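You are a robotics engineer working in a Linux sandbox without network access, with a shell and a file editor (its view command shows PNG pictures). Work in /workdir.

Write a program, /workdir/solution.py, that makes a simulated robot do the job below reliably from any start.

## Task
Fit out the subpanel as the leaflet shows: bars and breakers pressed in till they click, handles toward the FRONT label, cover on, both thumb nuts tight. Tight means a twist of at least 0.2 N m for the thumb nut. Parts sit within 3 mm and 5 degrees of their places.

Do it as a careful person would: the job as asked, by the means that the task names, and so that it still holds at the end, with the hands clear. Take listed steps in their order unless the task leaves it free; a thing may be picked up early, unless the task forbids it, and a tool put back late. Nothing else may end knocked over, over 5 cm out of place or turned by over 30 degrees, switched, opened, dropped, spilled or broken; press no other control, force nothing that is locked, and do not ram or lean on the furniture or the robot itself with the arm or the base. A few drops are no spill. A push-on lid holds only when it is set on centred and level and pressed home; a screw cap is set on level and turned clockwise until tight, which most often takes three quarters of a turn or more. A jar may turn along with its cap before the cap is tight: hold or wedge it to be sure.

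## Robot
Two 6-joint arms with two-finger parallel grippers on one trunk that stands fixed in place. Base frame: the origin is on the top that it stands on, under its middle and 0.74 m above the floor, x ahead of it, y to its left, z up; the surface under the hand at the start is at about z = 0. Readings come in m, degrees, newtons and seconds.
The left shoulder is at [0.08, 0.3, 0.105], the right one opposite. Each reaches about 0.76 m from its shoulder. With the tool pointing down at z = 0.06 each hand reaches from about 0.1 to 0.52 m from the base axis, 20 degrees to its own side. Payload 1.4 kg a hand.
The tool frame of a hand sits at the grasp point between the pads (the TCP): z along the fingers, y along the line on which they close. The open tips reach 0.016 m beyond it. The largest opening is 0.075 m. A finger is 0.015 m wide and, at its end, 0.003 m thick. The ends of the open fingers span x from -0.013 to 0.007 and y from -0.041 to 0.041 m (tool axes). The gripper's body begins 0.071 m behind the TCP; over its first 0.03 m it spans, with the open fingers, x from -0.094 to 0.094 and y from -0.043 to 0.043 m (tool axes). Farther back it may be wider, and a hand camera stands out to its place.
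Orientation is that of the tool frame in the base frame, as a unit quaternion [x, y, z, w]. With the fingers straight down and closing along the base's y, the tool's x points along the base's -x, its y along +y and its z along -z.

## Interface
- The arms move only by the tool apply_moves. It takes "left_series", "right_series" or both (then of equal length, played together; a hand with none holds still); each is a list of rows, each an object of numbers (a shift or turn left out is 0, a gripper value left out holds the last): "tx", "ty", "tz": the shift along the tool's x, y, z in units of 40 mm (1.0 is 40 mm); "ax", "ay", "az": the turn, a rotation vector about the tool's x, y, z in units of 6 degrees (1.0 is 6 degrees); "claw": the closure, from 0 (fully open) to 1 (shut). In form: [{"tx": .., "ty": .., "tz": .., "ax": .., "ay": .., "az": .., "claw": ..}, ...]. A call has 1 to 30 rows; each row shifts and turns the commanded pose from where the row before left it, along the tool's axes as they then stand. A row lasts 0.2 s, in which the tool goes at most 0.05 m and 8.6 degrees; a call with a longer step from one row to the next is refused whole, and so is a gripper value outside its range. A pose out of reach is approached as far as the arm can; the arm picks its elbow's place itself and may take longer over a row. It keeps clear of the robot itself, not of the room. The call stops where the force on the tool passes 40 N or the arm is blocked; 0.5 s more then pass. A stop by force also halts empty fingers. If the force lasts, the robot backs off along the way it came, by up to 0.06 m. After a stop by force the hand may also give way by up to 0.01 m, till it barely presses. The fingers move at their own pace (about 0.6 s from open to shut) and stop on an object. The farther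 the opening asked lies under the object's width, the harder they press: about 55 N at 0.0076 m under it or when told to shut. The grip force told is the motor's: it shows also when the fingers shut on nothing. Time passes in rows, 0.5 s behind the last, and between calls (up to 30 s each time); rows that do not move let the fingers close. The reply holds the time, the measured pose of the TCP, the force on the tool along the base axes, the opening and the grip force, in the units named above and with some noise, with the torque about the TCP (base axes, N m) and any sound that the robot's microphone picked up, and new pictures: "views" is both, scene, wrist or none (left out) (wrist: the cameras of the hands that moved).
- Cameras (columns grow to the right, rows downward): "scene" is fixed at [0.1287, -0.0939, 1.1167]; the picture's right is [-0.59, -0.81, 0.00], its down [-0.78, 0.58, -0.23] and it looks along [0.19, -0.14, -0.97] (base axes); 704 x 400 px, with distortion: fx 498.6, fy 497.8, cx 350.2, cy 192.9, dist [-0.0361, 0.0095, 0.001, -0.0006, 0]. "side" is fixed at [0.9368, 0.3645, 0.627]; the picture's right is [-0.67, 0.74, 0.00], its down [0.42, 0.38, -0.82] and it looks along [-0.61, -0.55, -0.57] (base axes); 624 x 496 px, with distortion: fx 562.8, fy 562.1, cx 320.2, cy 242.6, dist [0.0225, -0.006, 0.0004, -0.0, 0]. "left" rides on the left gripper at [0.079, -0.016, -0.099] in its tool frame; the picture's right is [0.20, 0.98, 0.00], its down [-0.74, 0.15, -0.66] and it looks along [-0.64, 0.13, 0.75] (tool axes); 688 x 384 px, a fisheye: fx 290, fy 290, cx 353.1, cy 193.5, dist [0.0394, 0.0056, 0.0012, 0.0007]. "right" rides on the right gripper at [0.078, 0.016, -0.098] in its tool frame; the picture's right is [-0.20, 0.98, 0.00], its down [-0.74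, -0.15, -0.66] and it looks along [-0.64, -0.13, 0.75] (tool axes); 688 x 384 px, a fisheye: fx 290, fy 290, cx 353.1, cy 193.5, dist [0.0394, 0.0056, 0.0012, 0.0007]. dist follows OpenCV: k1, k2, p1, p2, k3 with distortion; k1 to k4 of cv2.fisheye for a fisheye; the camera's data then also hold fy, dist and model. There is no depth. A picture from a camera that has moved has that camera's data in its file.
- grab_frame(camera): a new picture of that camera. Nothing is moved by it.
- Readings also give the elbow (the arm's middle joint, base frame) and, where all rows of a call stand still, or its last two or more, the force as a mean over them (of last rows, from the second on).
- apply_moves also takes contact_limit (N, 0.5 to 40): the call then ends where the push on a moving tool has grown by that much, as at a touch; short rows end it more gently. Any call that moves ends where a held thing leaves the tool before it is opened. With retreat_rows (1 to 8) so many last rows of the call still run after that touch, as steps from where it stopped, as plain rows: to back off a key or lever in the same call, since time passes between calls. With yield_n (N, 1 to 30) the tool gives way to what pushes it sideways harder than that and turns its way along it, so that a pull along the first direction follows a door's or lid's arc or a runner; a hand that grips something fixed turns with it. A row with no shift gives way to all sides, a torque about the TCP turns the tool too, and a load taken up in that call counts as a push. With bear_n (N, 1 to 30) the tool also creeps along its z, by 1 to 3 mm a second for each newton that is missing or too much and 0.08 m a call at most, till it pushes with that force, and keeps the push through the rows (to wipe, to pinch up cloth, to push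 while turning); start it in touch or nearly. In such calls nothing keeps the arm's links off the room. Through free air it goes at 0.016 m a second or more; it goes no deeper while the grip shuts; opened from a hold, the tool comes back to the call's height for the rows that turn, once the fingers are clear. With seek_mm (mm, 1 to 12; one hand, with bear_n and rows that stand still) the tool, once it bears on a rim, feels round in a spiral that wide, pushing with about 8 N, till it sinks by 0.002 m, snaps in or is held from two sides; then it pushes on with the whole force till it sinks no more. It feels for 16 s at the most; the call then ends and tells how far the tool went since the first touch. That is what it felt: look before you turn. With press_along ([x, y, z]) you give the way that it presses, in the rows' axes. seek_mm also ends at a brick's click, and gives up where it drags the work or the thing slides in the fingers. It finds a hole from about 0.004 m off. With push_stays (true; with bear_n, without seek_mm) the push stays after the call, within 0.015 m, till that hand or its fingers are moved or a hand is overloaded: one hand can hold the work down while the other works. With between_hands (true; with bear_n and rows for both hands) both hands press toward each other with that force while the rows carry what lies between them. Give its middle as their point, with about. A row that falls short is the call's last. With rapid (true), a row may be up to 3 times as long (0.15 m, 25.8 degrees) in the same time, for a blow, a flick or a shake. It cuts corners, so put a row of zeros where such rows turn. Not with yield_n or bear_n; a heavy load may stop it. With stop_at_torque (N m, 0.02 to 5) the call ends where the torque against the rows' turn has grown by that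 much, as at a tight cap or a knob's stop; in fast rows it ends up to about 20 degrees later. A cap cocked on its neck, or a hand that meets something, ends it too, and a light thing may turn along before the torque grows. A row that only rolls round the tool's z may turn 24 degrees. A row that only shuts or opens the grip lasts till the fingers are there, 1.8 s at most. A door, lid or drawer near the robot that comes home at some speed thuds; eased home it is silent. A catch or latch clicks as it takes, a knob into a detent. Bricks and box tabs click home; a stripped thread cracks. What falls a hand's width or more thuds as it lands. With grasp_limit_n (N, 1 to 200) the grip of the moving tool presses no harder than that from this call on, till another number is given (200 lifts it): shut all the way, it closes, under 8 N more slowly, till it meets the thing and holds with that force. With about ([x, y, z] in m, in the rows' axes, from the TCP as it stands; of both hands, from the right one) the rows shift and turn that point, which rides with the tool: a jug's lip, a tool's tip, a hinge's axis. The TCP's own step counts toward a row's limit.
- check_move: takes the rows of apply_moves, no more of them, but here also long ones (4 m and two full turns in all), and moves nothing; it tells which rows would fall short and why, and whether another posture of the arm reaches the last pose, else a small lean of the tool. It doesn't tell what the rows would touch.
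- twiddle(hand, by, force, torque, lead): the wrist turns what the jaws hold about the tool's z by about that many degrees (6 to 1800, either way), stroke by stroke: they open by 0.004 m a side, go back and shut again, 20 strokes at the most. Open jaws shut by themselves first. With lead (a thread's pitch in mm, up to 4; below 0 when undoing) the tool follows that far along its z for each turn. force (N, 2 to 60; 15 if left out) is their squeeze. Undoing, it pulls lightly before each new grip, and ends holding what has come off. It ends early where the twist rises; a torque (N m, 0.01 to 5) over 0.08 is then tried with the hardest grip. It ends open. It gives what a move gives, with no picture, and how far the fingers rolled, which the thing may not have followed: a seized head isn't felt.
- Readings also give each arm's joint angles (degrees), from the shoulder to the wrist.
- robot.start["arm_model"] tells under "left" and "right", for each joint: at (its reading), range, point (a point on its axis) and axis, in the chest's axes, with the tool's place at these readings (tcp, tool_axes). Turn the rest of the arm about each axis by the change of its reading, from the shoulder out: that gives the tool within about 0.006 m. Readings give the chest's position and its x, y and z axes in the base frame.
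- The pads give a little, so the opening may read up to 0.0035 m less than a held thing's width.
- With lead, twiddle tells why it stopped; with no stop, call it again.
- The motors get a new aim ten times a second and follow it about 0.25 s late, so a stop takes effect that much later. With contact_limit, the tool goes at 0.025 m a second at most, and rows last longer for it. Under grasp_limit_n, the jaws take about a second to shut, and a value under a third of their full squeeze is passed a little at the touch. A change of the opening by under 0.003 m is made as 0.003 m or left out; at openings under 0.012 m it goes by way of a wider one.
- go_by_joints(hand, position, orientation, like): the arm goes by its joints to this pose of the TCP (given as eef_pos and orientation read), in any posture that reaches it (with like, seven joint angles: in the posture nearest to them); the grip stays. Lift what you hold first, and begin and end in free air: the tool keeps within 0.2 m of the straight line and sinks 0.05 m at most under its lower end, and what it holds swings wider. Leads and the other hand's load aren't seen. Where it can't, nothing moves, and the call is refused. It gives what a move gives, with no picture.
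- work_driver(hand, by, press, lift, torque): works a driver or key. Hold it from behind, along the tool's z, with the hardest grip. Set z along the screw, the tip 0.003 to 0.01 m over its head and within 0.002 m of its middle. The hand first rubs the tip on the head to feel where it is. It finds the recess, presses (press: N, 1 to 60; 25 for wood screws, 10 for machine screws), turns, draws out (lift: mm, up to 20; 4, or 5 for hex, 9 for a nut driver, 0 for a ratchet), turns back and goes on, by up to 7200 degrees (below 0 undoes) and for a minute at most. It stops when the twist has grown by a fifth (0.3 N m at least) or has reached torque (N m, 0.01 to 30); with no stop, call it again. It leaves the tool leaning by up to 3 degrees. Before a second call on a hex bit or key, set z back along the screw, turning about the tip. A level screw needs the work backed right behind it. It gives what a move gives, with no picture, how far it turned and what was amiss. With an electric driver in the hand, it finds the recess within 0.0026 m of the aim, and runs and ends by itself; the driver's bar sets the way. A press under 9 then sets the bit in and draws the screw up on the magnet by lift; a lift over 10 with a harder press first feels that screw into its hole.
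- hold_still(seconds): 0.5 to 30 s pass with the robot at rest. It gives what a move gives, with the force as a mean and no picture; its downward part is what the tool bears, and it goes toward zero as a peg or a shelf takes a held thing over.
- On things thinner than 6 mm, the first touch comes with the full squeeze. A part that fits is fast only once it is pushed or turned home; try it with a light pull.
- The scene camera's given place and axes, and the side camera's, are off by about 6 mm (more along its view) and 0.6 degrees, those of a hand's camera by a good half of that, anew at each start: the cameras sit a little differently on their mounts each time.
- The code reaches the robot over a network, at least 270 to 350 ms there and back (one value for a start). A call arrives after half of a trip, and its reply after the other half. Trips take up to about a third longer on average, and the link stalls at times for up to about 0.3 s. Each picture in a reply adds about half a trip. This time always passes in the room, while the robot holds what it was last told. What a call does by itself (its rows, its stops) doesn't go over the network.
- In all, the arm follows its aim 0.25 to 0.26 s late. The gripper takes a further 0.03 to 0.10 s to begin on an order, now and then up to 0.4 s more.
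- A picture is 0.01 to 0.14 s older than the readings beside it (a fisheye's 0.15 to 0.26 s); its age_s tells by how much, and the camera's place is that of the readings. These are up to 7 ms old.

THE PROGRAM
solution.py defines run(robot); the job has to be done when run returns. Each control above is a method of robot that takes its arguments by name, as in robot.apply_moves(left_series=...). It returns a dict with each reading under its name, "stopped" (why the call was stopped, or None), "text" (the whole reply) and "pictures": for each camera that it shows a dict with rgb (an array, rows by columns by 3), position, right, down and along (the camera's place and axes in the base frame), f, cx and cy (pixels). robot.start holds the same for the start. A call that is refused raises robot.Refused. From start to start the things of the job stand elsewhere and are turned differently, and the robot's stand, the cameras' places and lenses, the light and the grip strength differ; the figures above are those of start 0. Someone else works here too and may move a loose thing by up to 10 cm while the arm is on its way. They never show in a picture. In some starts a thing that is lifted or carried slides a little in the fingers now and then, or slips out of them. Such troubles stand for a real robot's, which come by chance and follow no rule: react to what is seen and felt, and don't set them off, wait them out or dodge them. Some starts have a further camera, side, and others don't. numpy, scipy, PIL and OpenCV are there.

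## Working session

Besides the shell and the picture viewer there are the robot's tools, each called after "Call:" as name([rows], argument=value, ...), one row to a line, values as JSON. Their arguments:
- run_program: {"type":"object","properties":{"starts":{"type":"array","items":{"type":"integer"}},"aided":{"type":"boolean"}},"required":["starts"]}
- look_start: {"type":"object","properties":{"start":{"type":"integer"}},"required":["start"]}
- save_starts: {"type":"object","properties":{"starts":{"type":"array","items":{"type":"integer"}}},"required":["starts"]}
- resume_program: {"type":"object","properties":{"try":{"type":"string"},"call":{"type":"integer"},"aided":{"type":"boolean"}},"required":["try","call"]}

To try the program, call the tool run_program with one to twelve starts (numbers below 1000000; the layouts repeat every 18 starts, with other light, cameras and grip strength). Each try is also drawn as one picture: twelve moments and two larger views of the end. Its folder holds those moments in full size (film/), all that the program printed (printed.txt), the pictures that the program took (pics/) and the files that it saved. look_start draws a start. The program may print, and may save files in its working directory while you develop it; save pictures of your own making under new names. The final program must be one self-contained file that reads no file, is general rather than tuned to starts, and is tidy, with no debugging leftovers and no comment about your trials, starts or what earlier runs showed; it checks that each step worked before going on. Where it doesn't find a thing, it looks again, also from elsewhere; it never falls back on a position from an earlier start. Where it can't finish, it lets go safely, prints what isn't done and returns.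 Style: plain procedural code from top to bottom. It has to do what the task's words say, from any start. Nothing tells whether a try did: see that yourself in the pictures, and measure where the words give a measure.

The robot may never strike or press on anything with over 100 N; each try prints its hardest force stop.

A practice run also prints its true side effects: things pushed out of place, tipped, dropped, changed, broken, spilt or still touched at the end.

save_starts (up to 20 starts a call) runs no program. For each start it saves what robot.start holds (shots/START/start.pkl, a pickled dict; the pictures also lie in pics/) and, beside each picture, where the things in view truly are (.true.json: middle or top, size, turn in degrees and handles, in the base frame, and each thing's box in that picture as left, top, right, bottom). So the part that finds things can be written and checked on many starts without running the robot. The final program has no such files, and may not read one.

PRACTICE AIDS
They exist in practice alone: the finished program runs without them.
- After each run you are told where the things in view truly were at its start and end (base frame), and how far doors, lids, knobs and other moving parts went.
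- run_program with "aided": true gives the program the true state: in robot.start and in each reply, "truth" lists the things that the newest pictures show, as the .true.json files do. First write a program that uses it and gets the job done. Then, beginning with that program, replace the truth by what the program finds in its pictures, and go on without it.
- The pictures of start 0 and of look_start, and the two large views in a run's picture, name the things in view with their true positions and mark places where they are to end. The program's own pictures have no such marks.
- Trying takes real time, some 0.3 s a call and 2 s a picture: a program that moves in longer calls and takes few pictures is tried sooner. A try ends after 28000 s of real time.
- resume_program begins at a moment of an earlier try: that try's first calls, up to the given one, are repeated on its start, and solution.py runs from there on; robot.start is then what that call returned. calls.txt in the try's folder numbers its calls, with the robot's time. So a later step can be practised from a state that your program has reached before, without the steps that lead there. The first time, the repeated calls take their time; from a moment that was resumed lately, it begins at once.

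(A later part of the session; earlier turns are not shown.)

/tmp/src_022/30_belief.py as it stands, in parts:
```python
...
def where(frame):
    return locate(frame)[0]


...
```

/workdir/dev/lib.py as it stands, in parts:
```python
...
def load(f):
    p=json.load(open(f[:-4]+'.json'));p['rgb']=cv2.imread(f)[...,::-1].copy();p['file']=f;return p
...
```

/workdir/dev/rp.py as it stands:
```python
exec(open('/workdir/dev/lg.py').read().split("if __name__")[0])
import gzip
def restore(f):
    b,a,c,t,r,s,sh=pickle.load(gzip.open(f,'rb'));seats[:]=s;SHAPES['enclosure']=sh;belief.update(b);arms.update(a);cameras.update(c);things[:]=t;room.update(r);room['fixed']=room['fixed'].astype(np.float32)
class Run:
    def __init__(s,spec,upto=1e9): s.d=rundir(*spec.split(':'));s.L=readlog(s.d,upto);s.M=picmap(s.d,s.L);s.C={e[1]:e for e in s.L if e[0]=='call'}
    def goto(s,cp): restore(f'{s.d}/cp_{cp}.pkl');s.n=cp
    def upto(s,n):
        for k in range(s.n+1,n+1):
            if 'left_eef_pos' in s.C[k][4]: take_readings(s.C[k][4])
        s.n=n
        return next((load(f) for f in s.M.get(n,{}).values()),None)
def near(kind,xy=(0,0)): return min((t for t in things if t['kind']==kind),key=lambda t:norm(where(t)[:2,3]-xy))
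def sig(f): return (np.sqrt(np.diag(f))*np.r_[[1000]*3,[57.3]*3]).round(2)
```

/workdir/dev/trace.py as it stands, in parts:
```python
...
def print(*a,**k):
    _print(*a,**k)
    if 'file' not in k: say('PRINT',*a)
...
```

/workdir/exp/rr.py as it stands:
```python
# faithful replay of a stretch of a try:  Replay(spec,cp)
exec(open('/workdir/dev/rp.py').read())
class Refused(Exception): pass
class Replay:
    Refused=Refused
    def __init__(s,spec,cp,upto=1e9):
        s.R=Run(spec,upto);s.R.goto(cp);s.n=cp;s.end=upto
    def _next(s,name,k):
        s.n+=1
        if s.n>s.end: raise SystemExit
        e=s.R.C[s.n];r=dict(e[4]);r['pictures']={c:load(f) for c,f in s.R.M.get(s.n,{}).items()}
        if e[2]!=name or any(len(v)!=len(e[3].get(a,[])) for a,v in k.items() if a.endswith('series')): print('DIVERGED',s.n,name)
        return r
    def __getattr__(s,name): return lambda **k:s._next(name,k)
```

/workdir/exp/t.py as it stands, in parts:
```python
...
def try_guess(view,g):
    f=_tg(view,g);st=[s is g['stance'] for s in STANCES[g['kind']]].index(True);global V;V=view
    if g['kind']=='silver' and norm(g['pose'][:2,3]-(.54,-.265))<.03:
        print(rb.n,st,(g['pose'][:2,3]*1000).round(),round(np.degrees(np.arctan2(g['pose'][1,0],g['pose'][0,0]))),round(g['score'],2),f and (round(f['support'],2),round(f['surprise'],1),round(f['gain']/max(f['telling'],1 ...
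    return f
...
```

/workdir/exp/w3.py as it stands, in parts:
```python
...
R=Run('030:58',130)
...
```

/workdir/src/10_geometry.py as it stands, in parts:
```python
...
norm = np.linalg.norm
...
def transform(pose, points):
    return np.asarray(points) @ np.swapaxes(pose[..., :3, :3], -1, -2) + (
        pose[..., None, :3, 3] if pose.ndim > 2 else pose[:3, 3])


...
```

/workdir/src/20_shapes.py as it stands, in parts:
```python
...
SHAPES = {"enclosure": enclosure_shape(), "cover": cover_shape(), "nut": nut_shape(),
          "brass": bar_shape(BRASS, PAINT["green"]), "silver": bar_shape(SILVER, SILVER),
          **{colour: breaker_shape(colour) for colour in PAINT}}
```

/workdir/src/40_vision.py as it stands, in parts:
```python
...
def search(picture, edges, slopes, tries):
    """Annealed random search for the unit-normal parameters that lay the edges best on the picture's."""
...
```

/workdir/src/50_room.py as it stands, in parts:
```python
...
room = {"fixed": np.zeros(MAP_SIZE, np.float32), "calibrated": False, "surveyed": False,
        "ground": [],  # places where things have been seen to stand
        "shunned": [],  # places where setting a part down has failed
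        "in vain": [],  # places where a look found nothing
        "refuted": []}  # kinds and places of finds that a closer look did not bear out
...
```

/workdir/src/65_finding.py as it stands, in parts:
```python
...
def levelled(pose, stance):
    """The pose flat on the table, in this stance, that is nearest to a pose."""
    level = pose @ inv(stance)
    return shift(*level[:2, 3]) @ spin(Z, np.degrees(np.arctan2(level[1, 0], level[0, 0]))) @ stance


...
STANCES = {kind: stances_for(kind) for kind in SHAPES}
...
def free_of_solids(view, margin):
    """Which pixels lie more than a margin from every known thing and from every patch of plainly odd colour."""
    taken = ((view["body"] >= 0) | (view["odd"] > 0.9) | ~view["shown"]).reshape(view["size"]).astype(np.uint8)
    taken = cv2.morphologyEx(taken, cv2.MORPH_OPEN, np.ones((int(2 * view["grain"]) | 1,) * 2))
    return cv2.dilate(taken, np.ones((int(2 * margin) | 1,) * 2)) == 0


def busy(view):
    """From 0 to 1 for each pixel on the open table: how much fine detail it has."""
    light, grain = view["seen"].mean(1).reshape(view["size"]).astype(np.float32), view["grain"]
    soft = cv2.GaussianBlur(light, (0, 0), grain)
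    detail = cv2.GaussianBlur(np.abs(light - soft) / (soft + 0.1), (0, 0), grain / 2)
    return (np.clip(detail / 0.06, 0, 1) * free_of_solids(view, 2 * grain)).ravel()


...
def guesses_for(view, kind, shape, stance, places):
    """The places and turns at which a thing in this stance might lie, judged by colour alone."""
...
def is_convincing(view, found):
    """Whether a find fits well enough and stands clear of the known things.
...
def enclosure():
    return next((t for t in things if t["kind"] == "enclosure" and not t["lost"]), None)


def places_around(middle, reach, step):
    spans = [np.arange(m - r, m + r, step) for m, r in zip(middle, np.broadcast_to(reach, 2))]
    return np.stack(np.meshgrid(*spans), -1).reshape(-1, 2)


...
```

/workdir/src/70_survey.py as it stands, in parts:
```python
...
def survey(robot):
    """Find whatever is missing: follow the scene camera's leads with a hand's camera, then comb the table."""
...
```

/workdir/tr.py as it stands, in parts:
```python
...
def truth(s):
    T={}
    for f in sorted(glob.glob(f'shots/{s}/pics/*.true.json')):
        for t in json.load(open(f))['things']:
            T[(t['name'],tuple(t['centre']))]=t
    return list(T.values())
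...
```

View /workdir/v/m1.png

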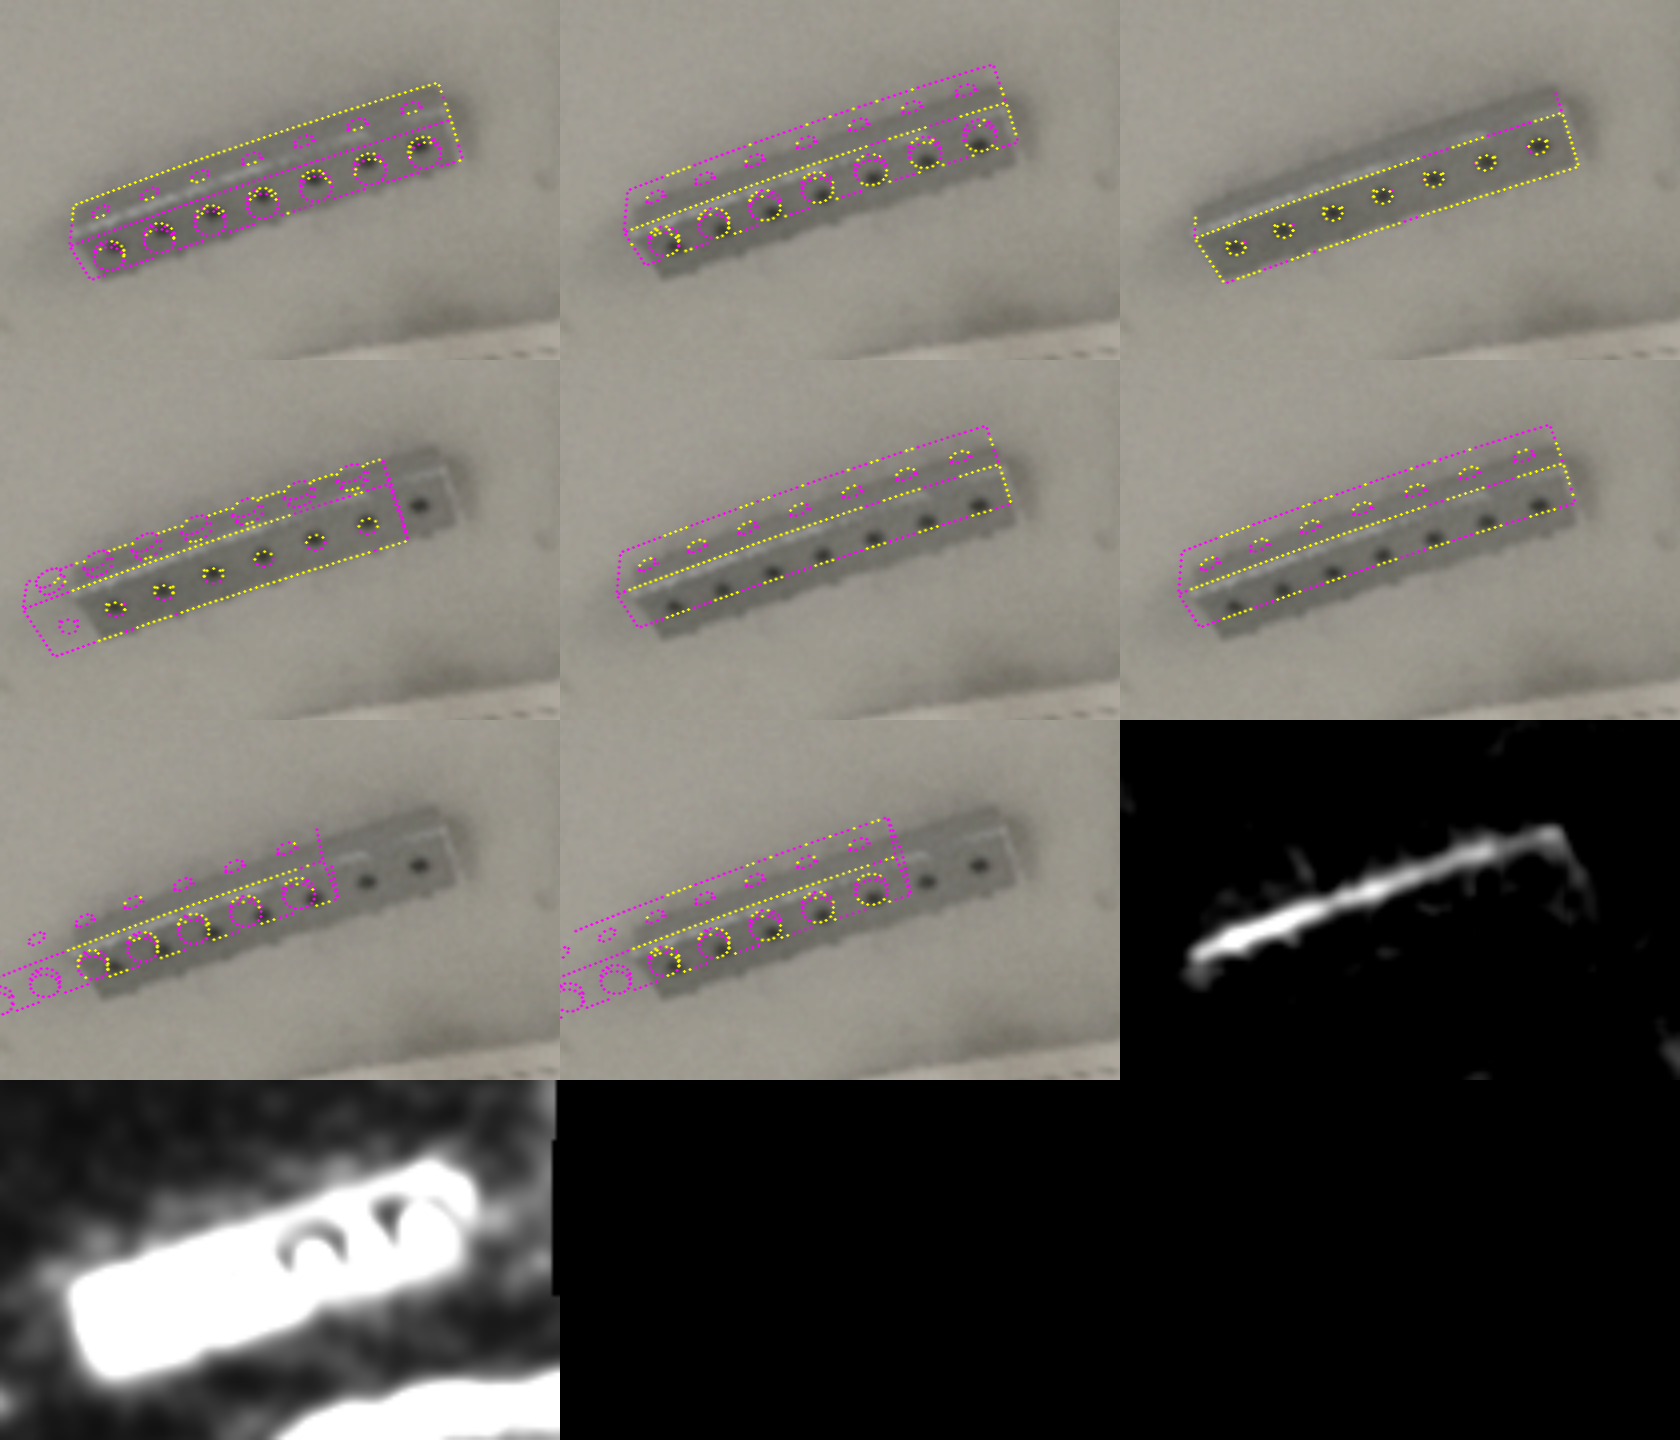

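```bash
cd /workdir && cat > exp/si1.py <<'E'
exec(open('/workdir/exp/rr.py').read())
import pickle
out=[]
_compare=compare
def compare(picture,camera,without=()):
    if not without and camera['parent'] is not None and enclosure():
        sil=[t for t in things if t['kind']=='silver'];was=[t['lost'] for t in sil]
        for t in sil: t['lost']=True
        view=_compare(picture,camera);B=busy(view).reshape(view['size'])
        c=transform(where(camera['parent']),[[0,0,.13]])[0,:2]
        G=[g for st in STANCES['silver'][:2] for g in guesses_for(view,'silver',SHAPES['silver'],st,places_around(c,0.15,0.004))];G.sort(key=promise,reverse=True)
        for _ in range(4):
            if not G: break
            nr=[g for g in G if norm(g['pose'][:2,3]-G[0]['pose'][:2,3])<.022]
            riv=[g for k,g in enumerate(nr) if sum(o['stance'] is g['stance'] for o in nr[:k])<2];G=[g for g in G if not any(g is r for r in nr)]
            for g in riv:
                f=try_guess(view,g)
                if not f: continue
                m=np.zeros(view['size'],np.uint8);m.ravel()[f['pixels']]=1;k=lambda n:cv2.dilate(m,np.ones((int(2*n*view['grain'])|1,)*2))
                ring=(k(5)>0)&(k(2.5)==0);free=free_of_solids(view,2*view['grain'])
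                p=levelled(view['eye']@f['pose'],f['stance']);mid=transform(p,SHAPES['silver']['middle'])[:2]
                fx=room['fixed'];out.append(dict(spec=spec,call=rb.n,st=int(g['stance'] is STANCES['silver'][1]),xy=mid,d=norm(mid-TR[:2]),su=f['support'],count=f['count'],gain=f['gain']/max(f['telling'],1),inside=B[m>0].mean(),around=B[ring&free].mean() if (ring&free).any() else 1,free=free[ring].mean(),ok=bool(is_convincing(view,f)),ok2=bool(is_convincing(view,{**f,'gain':1e9})),surprise=f['surprise']))
        for t,w in zip(sil,was): t['lost']=w
    return _compare(picture,camera,without)
for spec in sys.argv[2:]:
    rb=Replay(spec,0,135);rb.start=dict(rb.R.L[0][1],pictures={c:load(f) for c,f in rb.R.M[0].items()})
    TR=next(t['centre'] for t in truth(int(spec.split(':')[1])%18) if 'silver' in t['name'])
    try: survey(rb)
    except (SystemExit,Setback): pass
    pickle.dump(out,open(sys.argv[1],'wb'));print(spec,len(out),flush=True)
E
export OMP_NUM_THREADS=1; (python exp/si1.py exp/si1a.pkl 032:75 032:74 032:72 032:73 032:76 032:77 032:78 032:87 > /tmp/a.txt 2>&1 &) ; (python exp/si1.py exp/si1b.pkl 031:64 031:65 031:66 031:67 031:68 031:69 031:70 031:71 > /tmp/b.txt 2>&1 &); python dev/tv.py 032:72 60-167 | cut -c1-150 | grep -v "look" | head -70
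```

```text
[60] surveyed missing [] real 365
[60] == silver st0 [ 444 -456] right g0/6 cost 1.4 real 366 cpu 92 t 291
[66] down [-1 -1.3 0 -6.2 -0.2 -0.1]
[67] width 0.0092
[69] goal 1 in hand [0.5 0.2 -0.4 0.2 0.5 0.0]
[73] off [-1.8 0 -1.5 0 0.3 -0.2]
[76] off [0.6 -0.7 -0.1 -0.3 -0.3 0.0]
[78] off [0.5 -0.4 0.3 -0.2 -0.3 0]
[80] bear [-4 0 -1.0] F [-1.3 -3.9 0.4] off [2.4 0 -0.4 0.2 -1 -0.1]
[81] bear [-2 -3.5 -3.0] F [4.2 -1.6 1.7] off [1.1 1.5 -0.9 0.3 -0.8 -0.2]
[82] bear [-4 -2 -1.5] F [3.1 -2.6 1.1] off [3.6 0.5 -0.6 0.3 -0.8 0.1]
[83] bear [-4 -2 -3.0] F [-2 -2.3 5.5] off [3.6 0.5 1.6 0 -0.8 0.5]
[84] bear [-1.5 -1.5 -6.0] F [-1.6 0.6 7.9] off [1.8 -0.6 5.6 -0.7 -0.1 0.3]
[88] PRINT Setback: the silver bar did not click in
[88] == draw back
[91] goal 1 in hand [0.1 -0.1 -2.6 0 7 0.8]
[95] off [-0.8 0.2 -0.5 -0.3 0.2 0.1]
[97] off [-0.5 -0.7 -0.8 0 -0.3 -0.2]
[99] bear [-4 0 -1.0] F [-1.7 -5.6 -1.2] off [1.4 -0.4 0 0.2 -0.7 0]
[100] bear [-2 -3.5 -3.0] F [4.2 -2.9 0.7] off [0.4 1.8 0 0.4 -0.6 -0.1]
[101] bear [-4 -2 -1.5] F [3.8 -2.1 -0.1] off [2.5 0.8 0.4 0.1 -0.1 0.2]
[102] bear [-4 -2 -3.0] F [-0.7 -3.2 4.0] off [2.5 0.7 2.6 0.4 -0.5 0.4]
[103] bear [-1.5 -1.5 -6.0] F [-1.5 0.4 8.1] off [0.7 -0.4 6.5 -0.6 0.2 0.1]
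[107] PRINT Setback: the silver bar did not click in
[107] == draw back
[110] goal 1 in hand [-0.7 0 -3.5 0.1 11.9 0.7]
[114] off [0.4 -1.2 -0.8 0 0 -0.1]
[116] off [-1 0.9 0.7 0.1 0 0.0]
[118] bear [-4 0 -1.0] F [-1.9 -3.7 0.7] off [0.7 0 0.8 0.1 -0.5 -0.3]
[119] bear [-2 -3.5 -3.0] F [4.7 -1.4 2.6] off [-0.2 1.7 0.2 0.1 -0.1 -0.2]
[120] bear [-4 -2 -1.5] F [3.4 -3.1 0.5] off [2 1.2 0.7 -0.2 0.1 0.0]
[121] bear [-4 -2 -3.0] F [0.7 -2.5 5.1] off [1.9 1.1 2.4 0 -0.1 0.3]
[122] bear [-1.5 -1.5 -6.0] F [-0.2 0.2 8.8] off [0.3 0 6 -0.9 1.3 0.4]
[126] PRINT Setback: the silver bar did not click in
[126] == draw back
[129] goal 1 in hand [-1.3 0.1 -3.9 0.4 15.4 0.8]
[133] off [0.3 0.3 0.1 0.1 -0.2 0.0]
[135] off [0.1 0 -0.1 0.1 -0.2 0.0]
[137] bear [-4 0 -1.0] F [-2.7 -4.7 1.8] off [1.2 -0.4 1 0.3 -0.3 -0.2]
[138] bear [-2 -3.5 -3.0] F [4.4 -0.9 4.1] off [-0.1 1.7 0 0.4 0 -0.2]
[139] bear [-4 -2 -1.5] F [2.7 -2.2 1.3] off [1.8 1.3 0.4 0.2 -0.2 -0.2]
[140] bear [-4 -2 -3.0] F [0.5 -1.4 3.7] off [1.8 1.2 2.6 0.4 -0.2 0.2]
[141] bear [-1.5 -1.5 -6.0] F [-0.8 0.9 9.0] off [0 0 6.4 -0.2 0.8 0.2]
[145] PRINT Setback: the silver bar did not click in
[145] == draw back
[148] goal 1 in hand [-1.4 0 -3.6 0.1 15.1 0.8]
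[152] off [-1.3 -1.3 -0.2 -0.1 0.1 0.1]
[155] off [1.7 -0.4 0 -0.2 -0.3 0.2]
[157] off [0.5 0.8 1.5 0.2 0 -0.1]
[159] bear [-4 0 -1.0] F [-2 -4.1 1.4] off [1 -1 1.2 -0.1 -0.4 -0.2]
[160] bear [-2 -3.5 -3.0] F [4.8 -2.4 2.6] off [0.4 1.9 0.4 0.2 0 -0.2]
[161] bear [-4 -2 -1.5] F [2.3 -3.3 1.9] off [2.1 1.2 0.9 0.2 0.2 -0.2]
[162] bear [-4 -2 -3.0] F [2 -1.6 3.7] off [1.9 1.3 0.7 0.6 0.1 -0.2]
[163] >> heard: snap
[163] bear [-1.5 -1.5 -6.0] F [0.2 -1.1 6.8] off [0.8 0.9 1.2 0 0.5 -0.2]
[167] off [0.5 1.4 1 4.1 -1.5 -0.1]
[167] == brass st0 [471 25] left g0/0 cost 1.9 real 614 cpu 109 t 530
```

```bash
cd /workdir && cat > exp/br5.py <<'E'
import glob,re,numpy as np
for f in sorted(glob.glob('/workdir/runs/02[6-9]_*/trace.txt')+glob.glob('/workdir/runs/03*_*/trace.txt')):
    L=open(f).read().splitlines();i=0;who=''
    for i,l in enumerate(L):
        m=re.search(r'== (brass|silver) .* (left|right) (g\d+)',l)
        if m: who=m[1][:2]+m[2][0]+m[3]
        if re.search(r'bear \[-?4, -?0, -1',l):
            B=[x for x in L[i:i+9] if ' bear ' in x][:5];ok=any('snap' in x for x in L[i:i+9])
            O=[eval(x.split(' off ')[1]) for x in B];F=[eval(x.split(' F ')[1].split(' off')[0]) for x in B];sx=np.sign(eval(B[0].split('bear ')[1].split(' F')[0])[0])
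            if len(O)<5: continue
            s=np.sign(O[3][0]) or 1
            print(f.split('/')[-2][:3]+':'+f.split('start')[1][:2],who,int(sx),'ok ' if ok else 'BAD','x',[round(s*o[0],1) for o in O[:4]],'z',[o[2] for o in O],'Fy',[round(sx*q[1],1) for q in F[:4]],'yaw',O[3][5])
E
python exp/br5.py | sed 's/np.float64//g; s/[(),]//g' > /tmp/b5.txt; grep -c ok /tmp/b5.txt; grep BAD /tmp/b5.txt; grep ok /tmp/b5.txt | tail -34
```

```text
0
```

```bash
cd /workdir && sed -i 's/r.bear \\\[-?4, -?0, -1./r"bear \\[-?4(.0)?, -?0(.0)?, -1"/' exp/br5.py && python exp/br5.py | sed 's/np.float64//g; s/[(),]//g' > /tmp/b5.txt; grep -c ok /tmp/b5.txt; grep BAD /tmp/b5.txt; grep ok /tmp/b5.txt | tail -34; grep -m2 bear runs/032_start72/trace.txt
```

```text
44
030:60 sirg0 1 BAD x [4.0 3.3 4.7 5.3] z [4.9 4.6 4.8 5.0 7.2] Fy [4.2 2.4 2.2 5.5] yaw -0.8
030:60 sirg0 -1 BAD x [0.8 1.9 2.7 2.9] z [0.8 0.8 0.9 2.5 5.3] Fy [4.8 1.8 1.8 2.3] yaw 0.3
032:72 sirg0 -1 BAD x [2.4 1.1 3.6 3.6] z [-0.4 -0.9 -0.6 1.6 5.6] Fy [3.9 1.6 2.6 2.3] yaw 0.5
032:72 sirg0 -1 BAD x [1.4 0.4 2.5 2.5] z [0.0 0.0 0.4 2.6 6.5] Fy [5.6 2.9 2.1 3.2] yaw 0.4
032:72 sirg0 -1 BAD x [0.7 -0.2 2.0 1.9] z [0.8 0.2 0.7 2.4 6.0] Fy [3.7 1.4 3.1 2.5] yaw 0.3
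032:72 sirg0 -1 BAD x [1.2 -0.1 1.8 1.8] z [1.0 -0.0 0.4 2.6 6.4] Fy [4.7 0.9 2.2 1.4] yaw 0.2
032:75 sirg0 1 BAD x [2.5 0.9 3.6 3.1] z [0.2 0.0 0.1 2.6 5.9] Fy [3.9 2.0 2.1 3.3] yaw -0.1
030:62 sirg16 -1 ok  x [1.0 0.8 2.5 2.6] z [0.6 0.8 1.1 0.9 0.6] Fy [5.7 0.5 1.4 2.3] yaw 0.6
030:63 brlg0 -1 ok  x [2.0 1.8 3.3 3.4] z [1.0 -0.1 0.5 0.1 0.0] Fy [3.5 -0.2 0.9 3.7] yaw 0.2
031:64 sirg17 1 ok  x [2.4 1.0 2.9 3.1] z [0.7 0.7 0.7 0.7 0.3] Fy [4.7 2.0 2.1 3.7] yaw -0.3
031:64 brrg2 1 ok  x [1.9 1.6 2.6 2.7] z [0.2 -0.1 0.3 0.9 1.0] Fy [4.0 0.8 2.2 1.4] yaw -0.0
031:65 sirg0 1 ok  x [1.7 1.7 3.0 3.3] z [0.6 -0.1 0.4 1.0 0.7] Fy [3.8 1.7 2.5 1.8] yaw -0.5
031:65 brrg0 1 ok  x [2.0 0.4 1.7 2.0] z [2.1 1.2 1.4 1.0 1.5] Fy [4.6 1.3 1.5 2.3] yaw -0.2
031:66 brrg0 1 ok  x [1.8 1.1 2.4 2.1] z [-0.7 -0.6 -0.5 -0.2 1.3] Fy [5.2 3.0 2.3 1.1] yaw 0.0
031:66 sirg0 1 ok  x [1.9 2.5 3.7 4.1] z [-0.2 -0.9 -0.4 -1.1 -0.6] Fy [5.3 2.0 2.8 4.5] yaw -0.4
031:67 brlg1 -1 ok  x [2.5 -0.6 2.4 2.6] z [0.4 0.6 1.2 0.0 0.7] Fy [4.1 2.0 0.7 4.3] yaw 0.3
031:67 sirg0 1 ok  x [2.6 2.2 4.3 4.2] z [0.2 0.0 -0.0 0.6 0.1] Fy [4.3 1.9 2.3 3.7] yaw -0.3
031:68 sirg0 1 ok  x [2.0 2.0 3.7 3.2] z [-0.1 -0.6 -0.7 0.0 -0.7] Fy [5.2 3.3 1.6 3.0] yaw -0.2
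031:68 brlg2 -1 ok  x [2.8 1.0 3.6 3.9] z [1.4 1.2 1.4 1.4 1.5] Fy [4.4 0.1 1.4 3.4] yaw 0.4
031:69 sirg0 -1 ok  x [2.4 2.4 3.8 3.4] z [-0.4 -1.0 -0.8 -1.0 -0.3] Fy [3.4 1.2 2.1 1.6] yaw 0.0
031:69 brlg21 -1 ok  x [1.3 1.6 2.4 2.2] z [0.4 0.6 1.0 -0.5 -1.5] Fy [4.8 2.4 0.5 2.4] yaw 0.1
031:70 sirg1 -1 ok  x [1.8 1.0 2.9 3.2] z [-0.2 -0.2 -0.4 -0.0 1.4] Fy [3.8 2.9 3.0 1.9] yaw 0.3
031:70 brrg1 1 ok  x [1.8 1.4 2.6 2.2] z [-0.6 -0.6 -0.4 -0.4 1.4] Fy [3.3 1.7 2.3 2.0] yaw 0.1
031:71 brrg17 -1 ok  x [2.2 1.2 2.1 2.0] z [0.5 1.1 1.1 0.6 0.4] Fy [6.0 3.4 1.6 3.5] yaw -0.1
031:71 sirg0 1 ok  x [1.1 1.5 2.3 2.2] z [0.2 -0.1 -0.4 -0.8 -0.7] Fy [6.3 2.3 1.0 5.2] yaw -0.5
032:72 sirg0 -1 ok  x [1.0 0.4 2.1 1.9] z [1.2 0.4 0.9 0.7 1.2] Fy [4.1 2.4 3.3 1.6] yaw -0.2
032:72 brrg0 1 ok  x [2.2 -0.1 2.2 2.4] z [1.0 1.3 1.4 0.9 1.7] Fy [4.7 1.5 1.5 1.4] yaw -0.2
032:73 sirg2 -1 ok  x [1.0 0.9 2.1 2.5] z [0.9 1.2 0.7 1.6 1.7] Fy [4.4 2.7 2.7 5.1] yaw -0.3
032:73 brrg1 1 ok  x [2.0 1.9 2.5 2.5] z [1.4 1.1 1.4 1.1 2.5] Fy [5.4 1.8 2.3 2.6] yaw -0.3
032:74 brlg0 -1 ok  x [2.4 1.1 3.2 3.6] z [1.6 1.3 2.4 1.6 0.6] Fy [5.6 -0.1 1.6 4.0] yaw 0.0
032:74 sirg1 -1 ok  x [1.5 1.5 3.1 3.2] z [0.3 -0.3 0.2 0.4 1.1] Fy [5.6 1.3 1.4 3.9] yaw 0.1
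032:75 brlg0 -1 ok  x [2.0 0.6 3.0 3.2] z [1.4 1.1 2.2 1.1 0.2] Fy [4.8 0.3 1.2 5.8] yaw 0.1
032:75 sirg0 1 ok  x [3.4 1.6 3.8 3.6] z [1.9 1.1 0.7 0.7 0.5] Fy [2.8 0.2 1.6 3.8] yaw 0.7
032:76 sirg16 -1 ok  x [1.3 1.7 2.9 3.1] z [1.5 1.7 1.7 1.2 2.2] Fy [5.3 2.1 2.5 3.9] yaw 0.2
032:76 brrg1 1 ok  x [1.5 1.4 1.9 2.2] z [-0.3 -0.1 0.4 0.2 0.8] Fy [4.9 1.2 1.8 1.9] yaw -0.1
032:77 brrg3 1 ok  x [1.6 0.6 2.4 2.5] z [1.1 0.8 1.2 0.8 1.0] Fy [4.3 0.8 0.9 0.9] yaw -0.2
032:77 sirg2 -1 ok  x [4.3 3.6 5.5 5.7] z [-0.8 -0.5 0.2 -1.1 -1.3] Fy [4.0 0.5 2.2 3.4] yaw 0.3
032:78 brrg2 1 ok  x [1.5 1.8 2.8 2.6] z [0.9 0.2 0.6 0.6 2.1] Fy [4.2 0.7 2.0 4.5] yaw -0.4
032:78 sirg0 -1 ok  x [1.5 1.8 3.3 3.7] z [0.0 0.0 -0.0 0.4 0.7] Fy [5.1 -0.4 2.0 1.9] yaw 0.0
032:87 sirg0 -1 ok  x [0.5 1.0 2.1 2.7] z [0.4 -0.1 -0.2 -0.2 -0.3] Fy [3.6 3.1 2.0 3.7] yaw -0.0
032:87 brlg21 -1 ok  x [1.6 1.7 2.4 0.6] z [0.1 0.1 0.4 0.4 -1.8] Fy [4.5 -1.5 -1.3 4.3] yaw 0.5
[80]   bear [-4.0, -0.0, -1.0] F [-1.3, -3.9, 0.4] off [2.4, -0.0, -0.4, 0.2, -1.0, -0.1]
[81]   bear [-2.0, -3.5, -3.0] F [4.2, -1.6, 1.7] off [1.1, 1.5, -0.9, 0.3, -0.8, -0.2]
```

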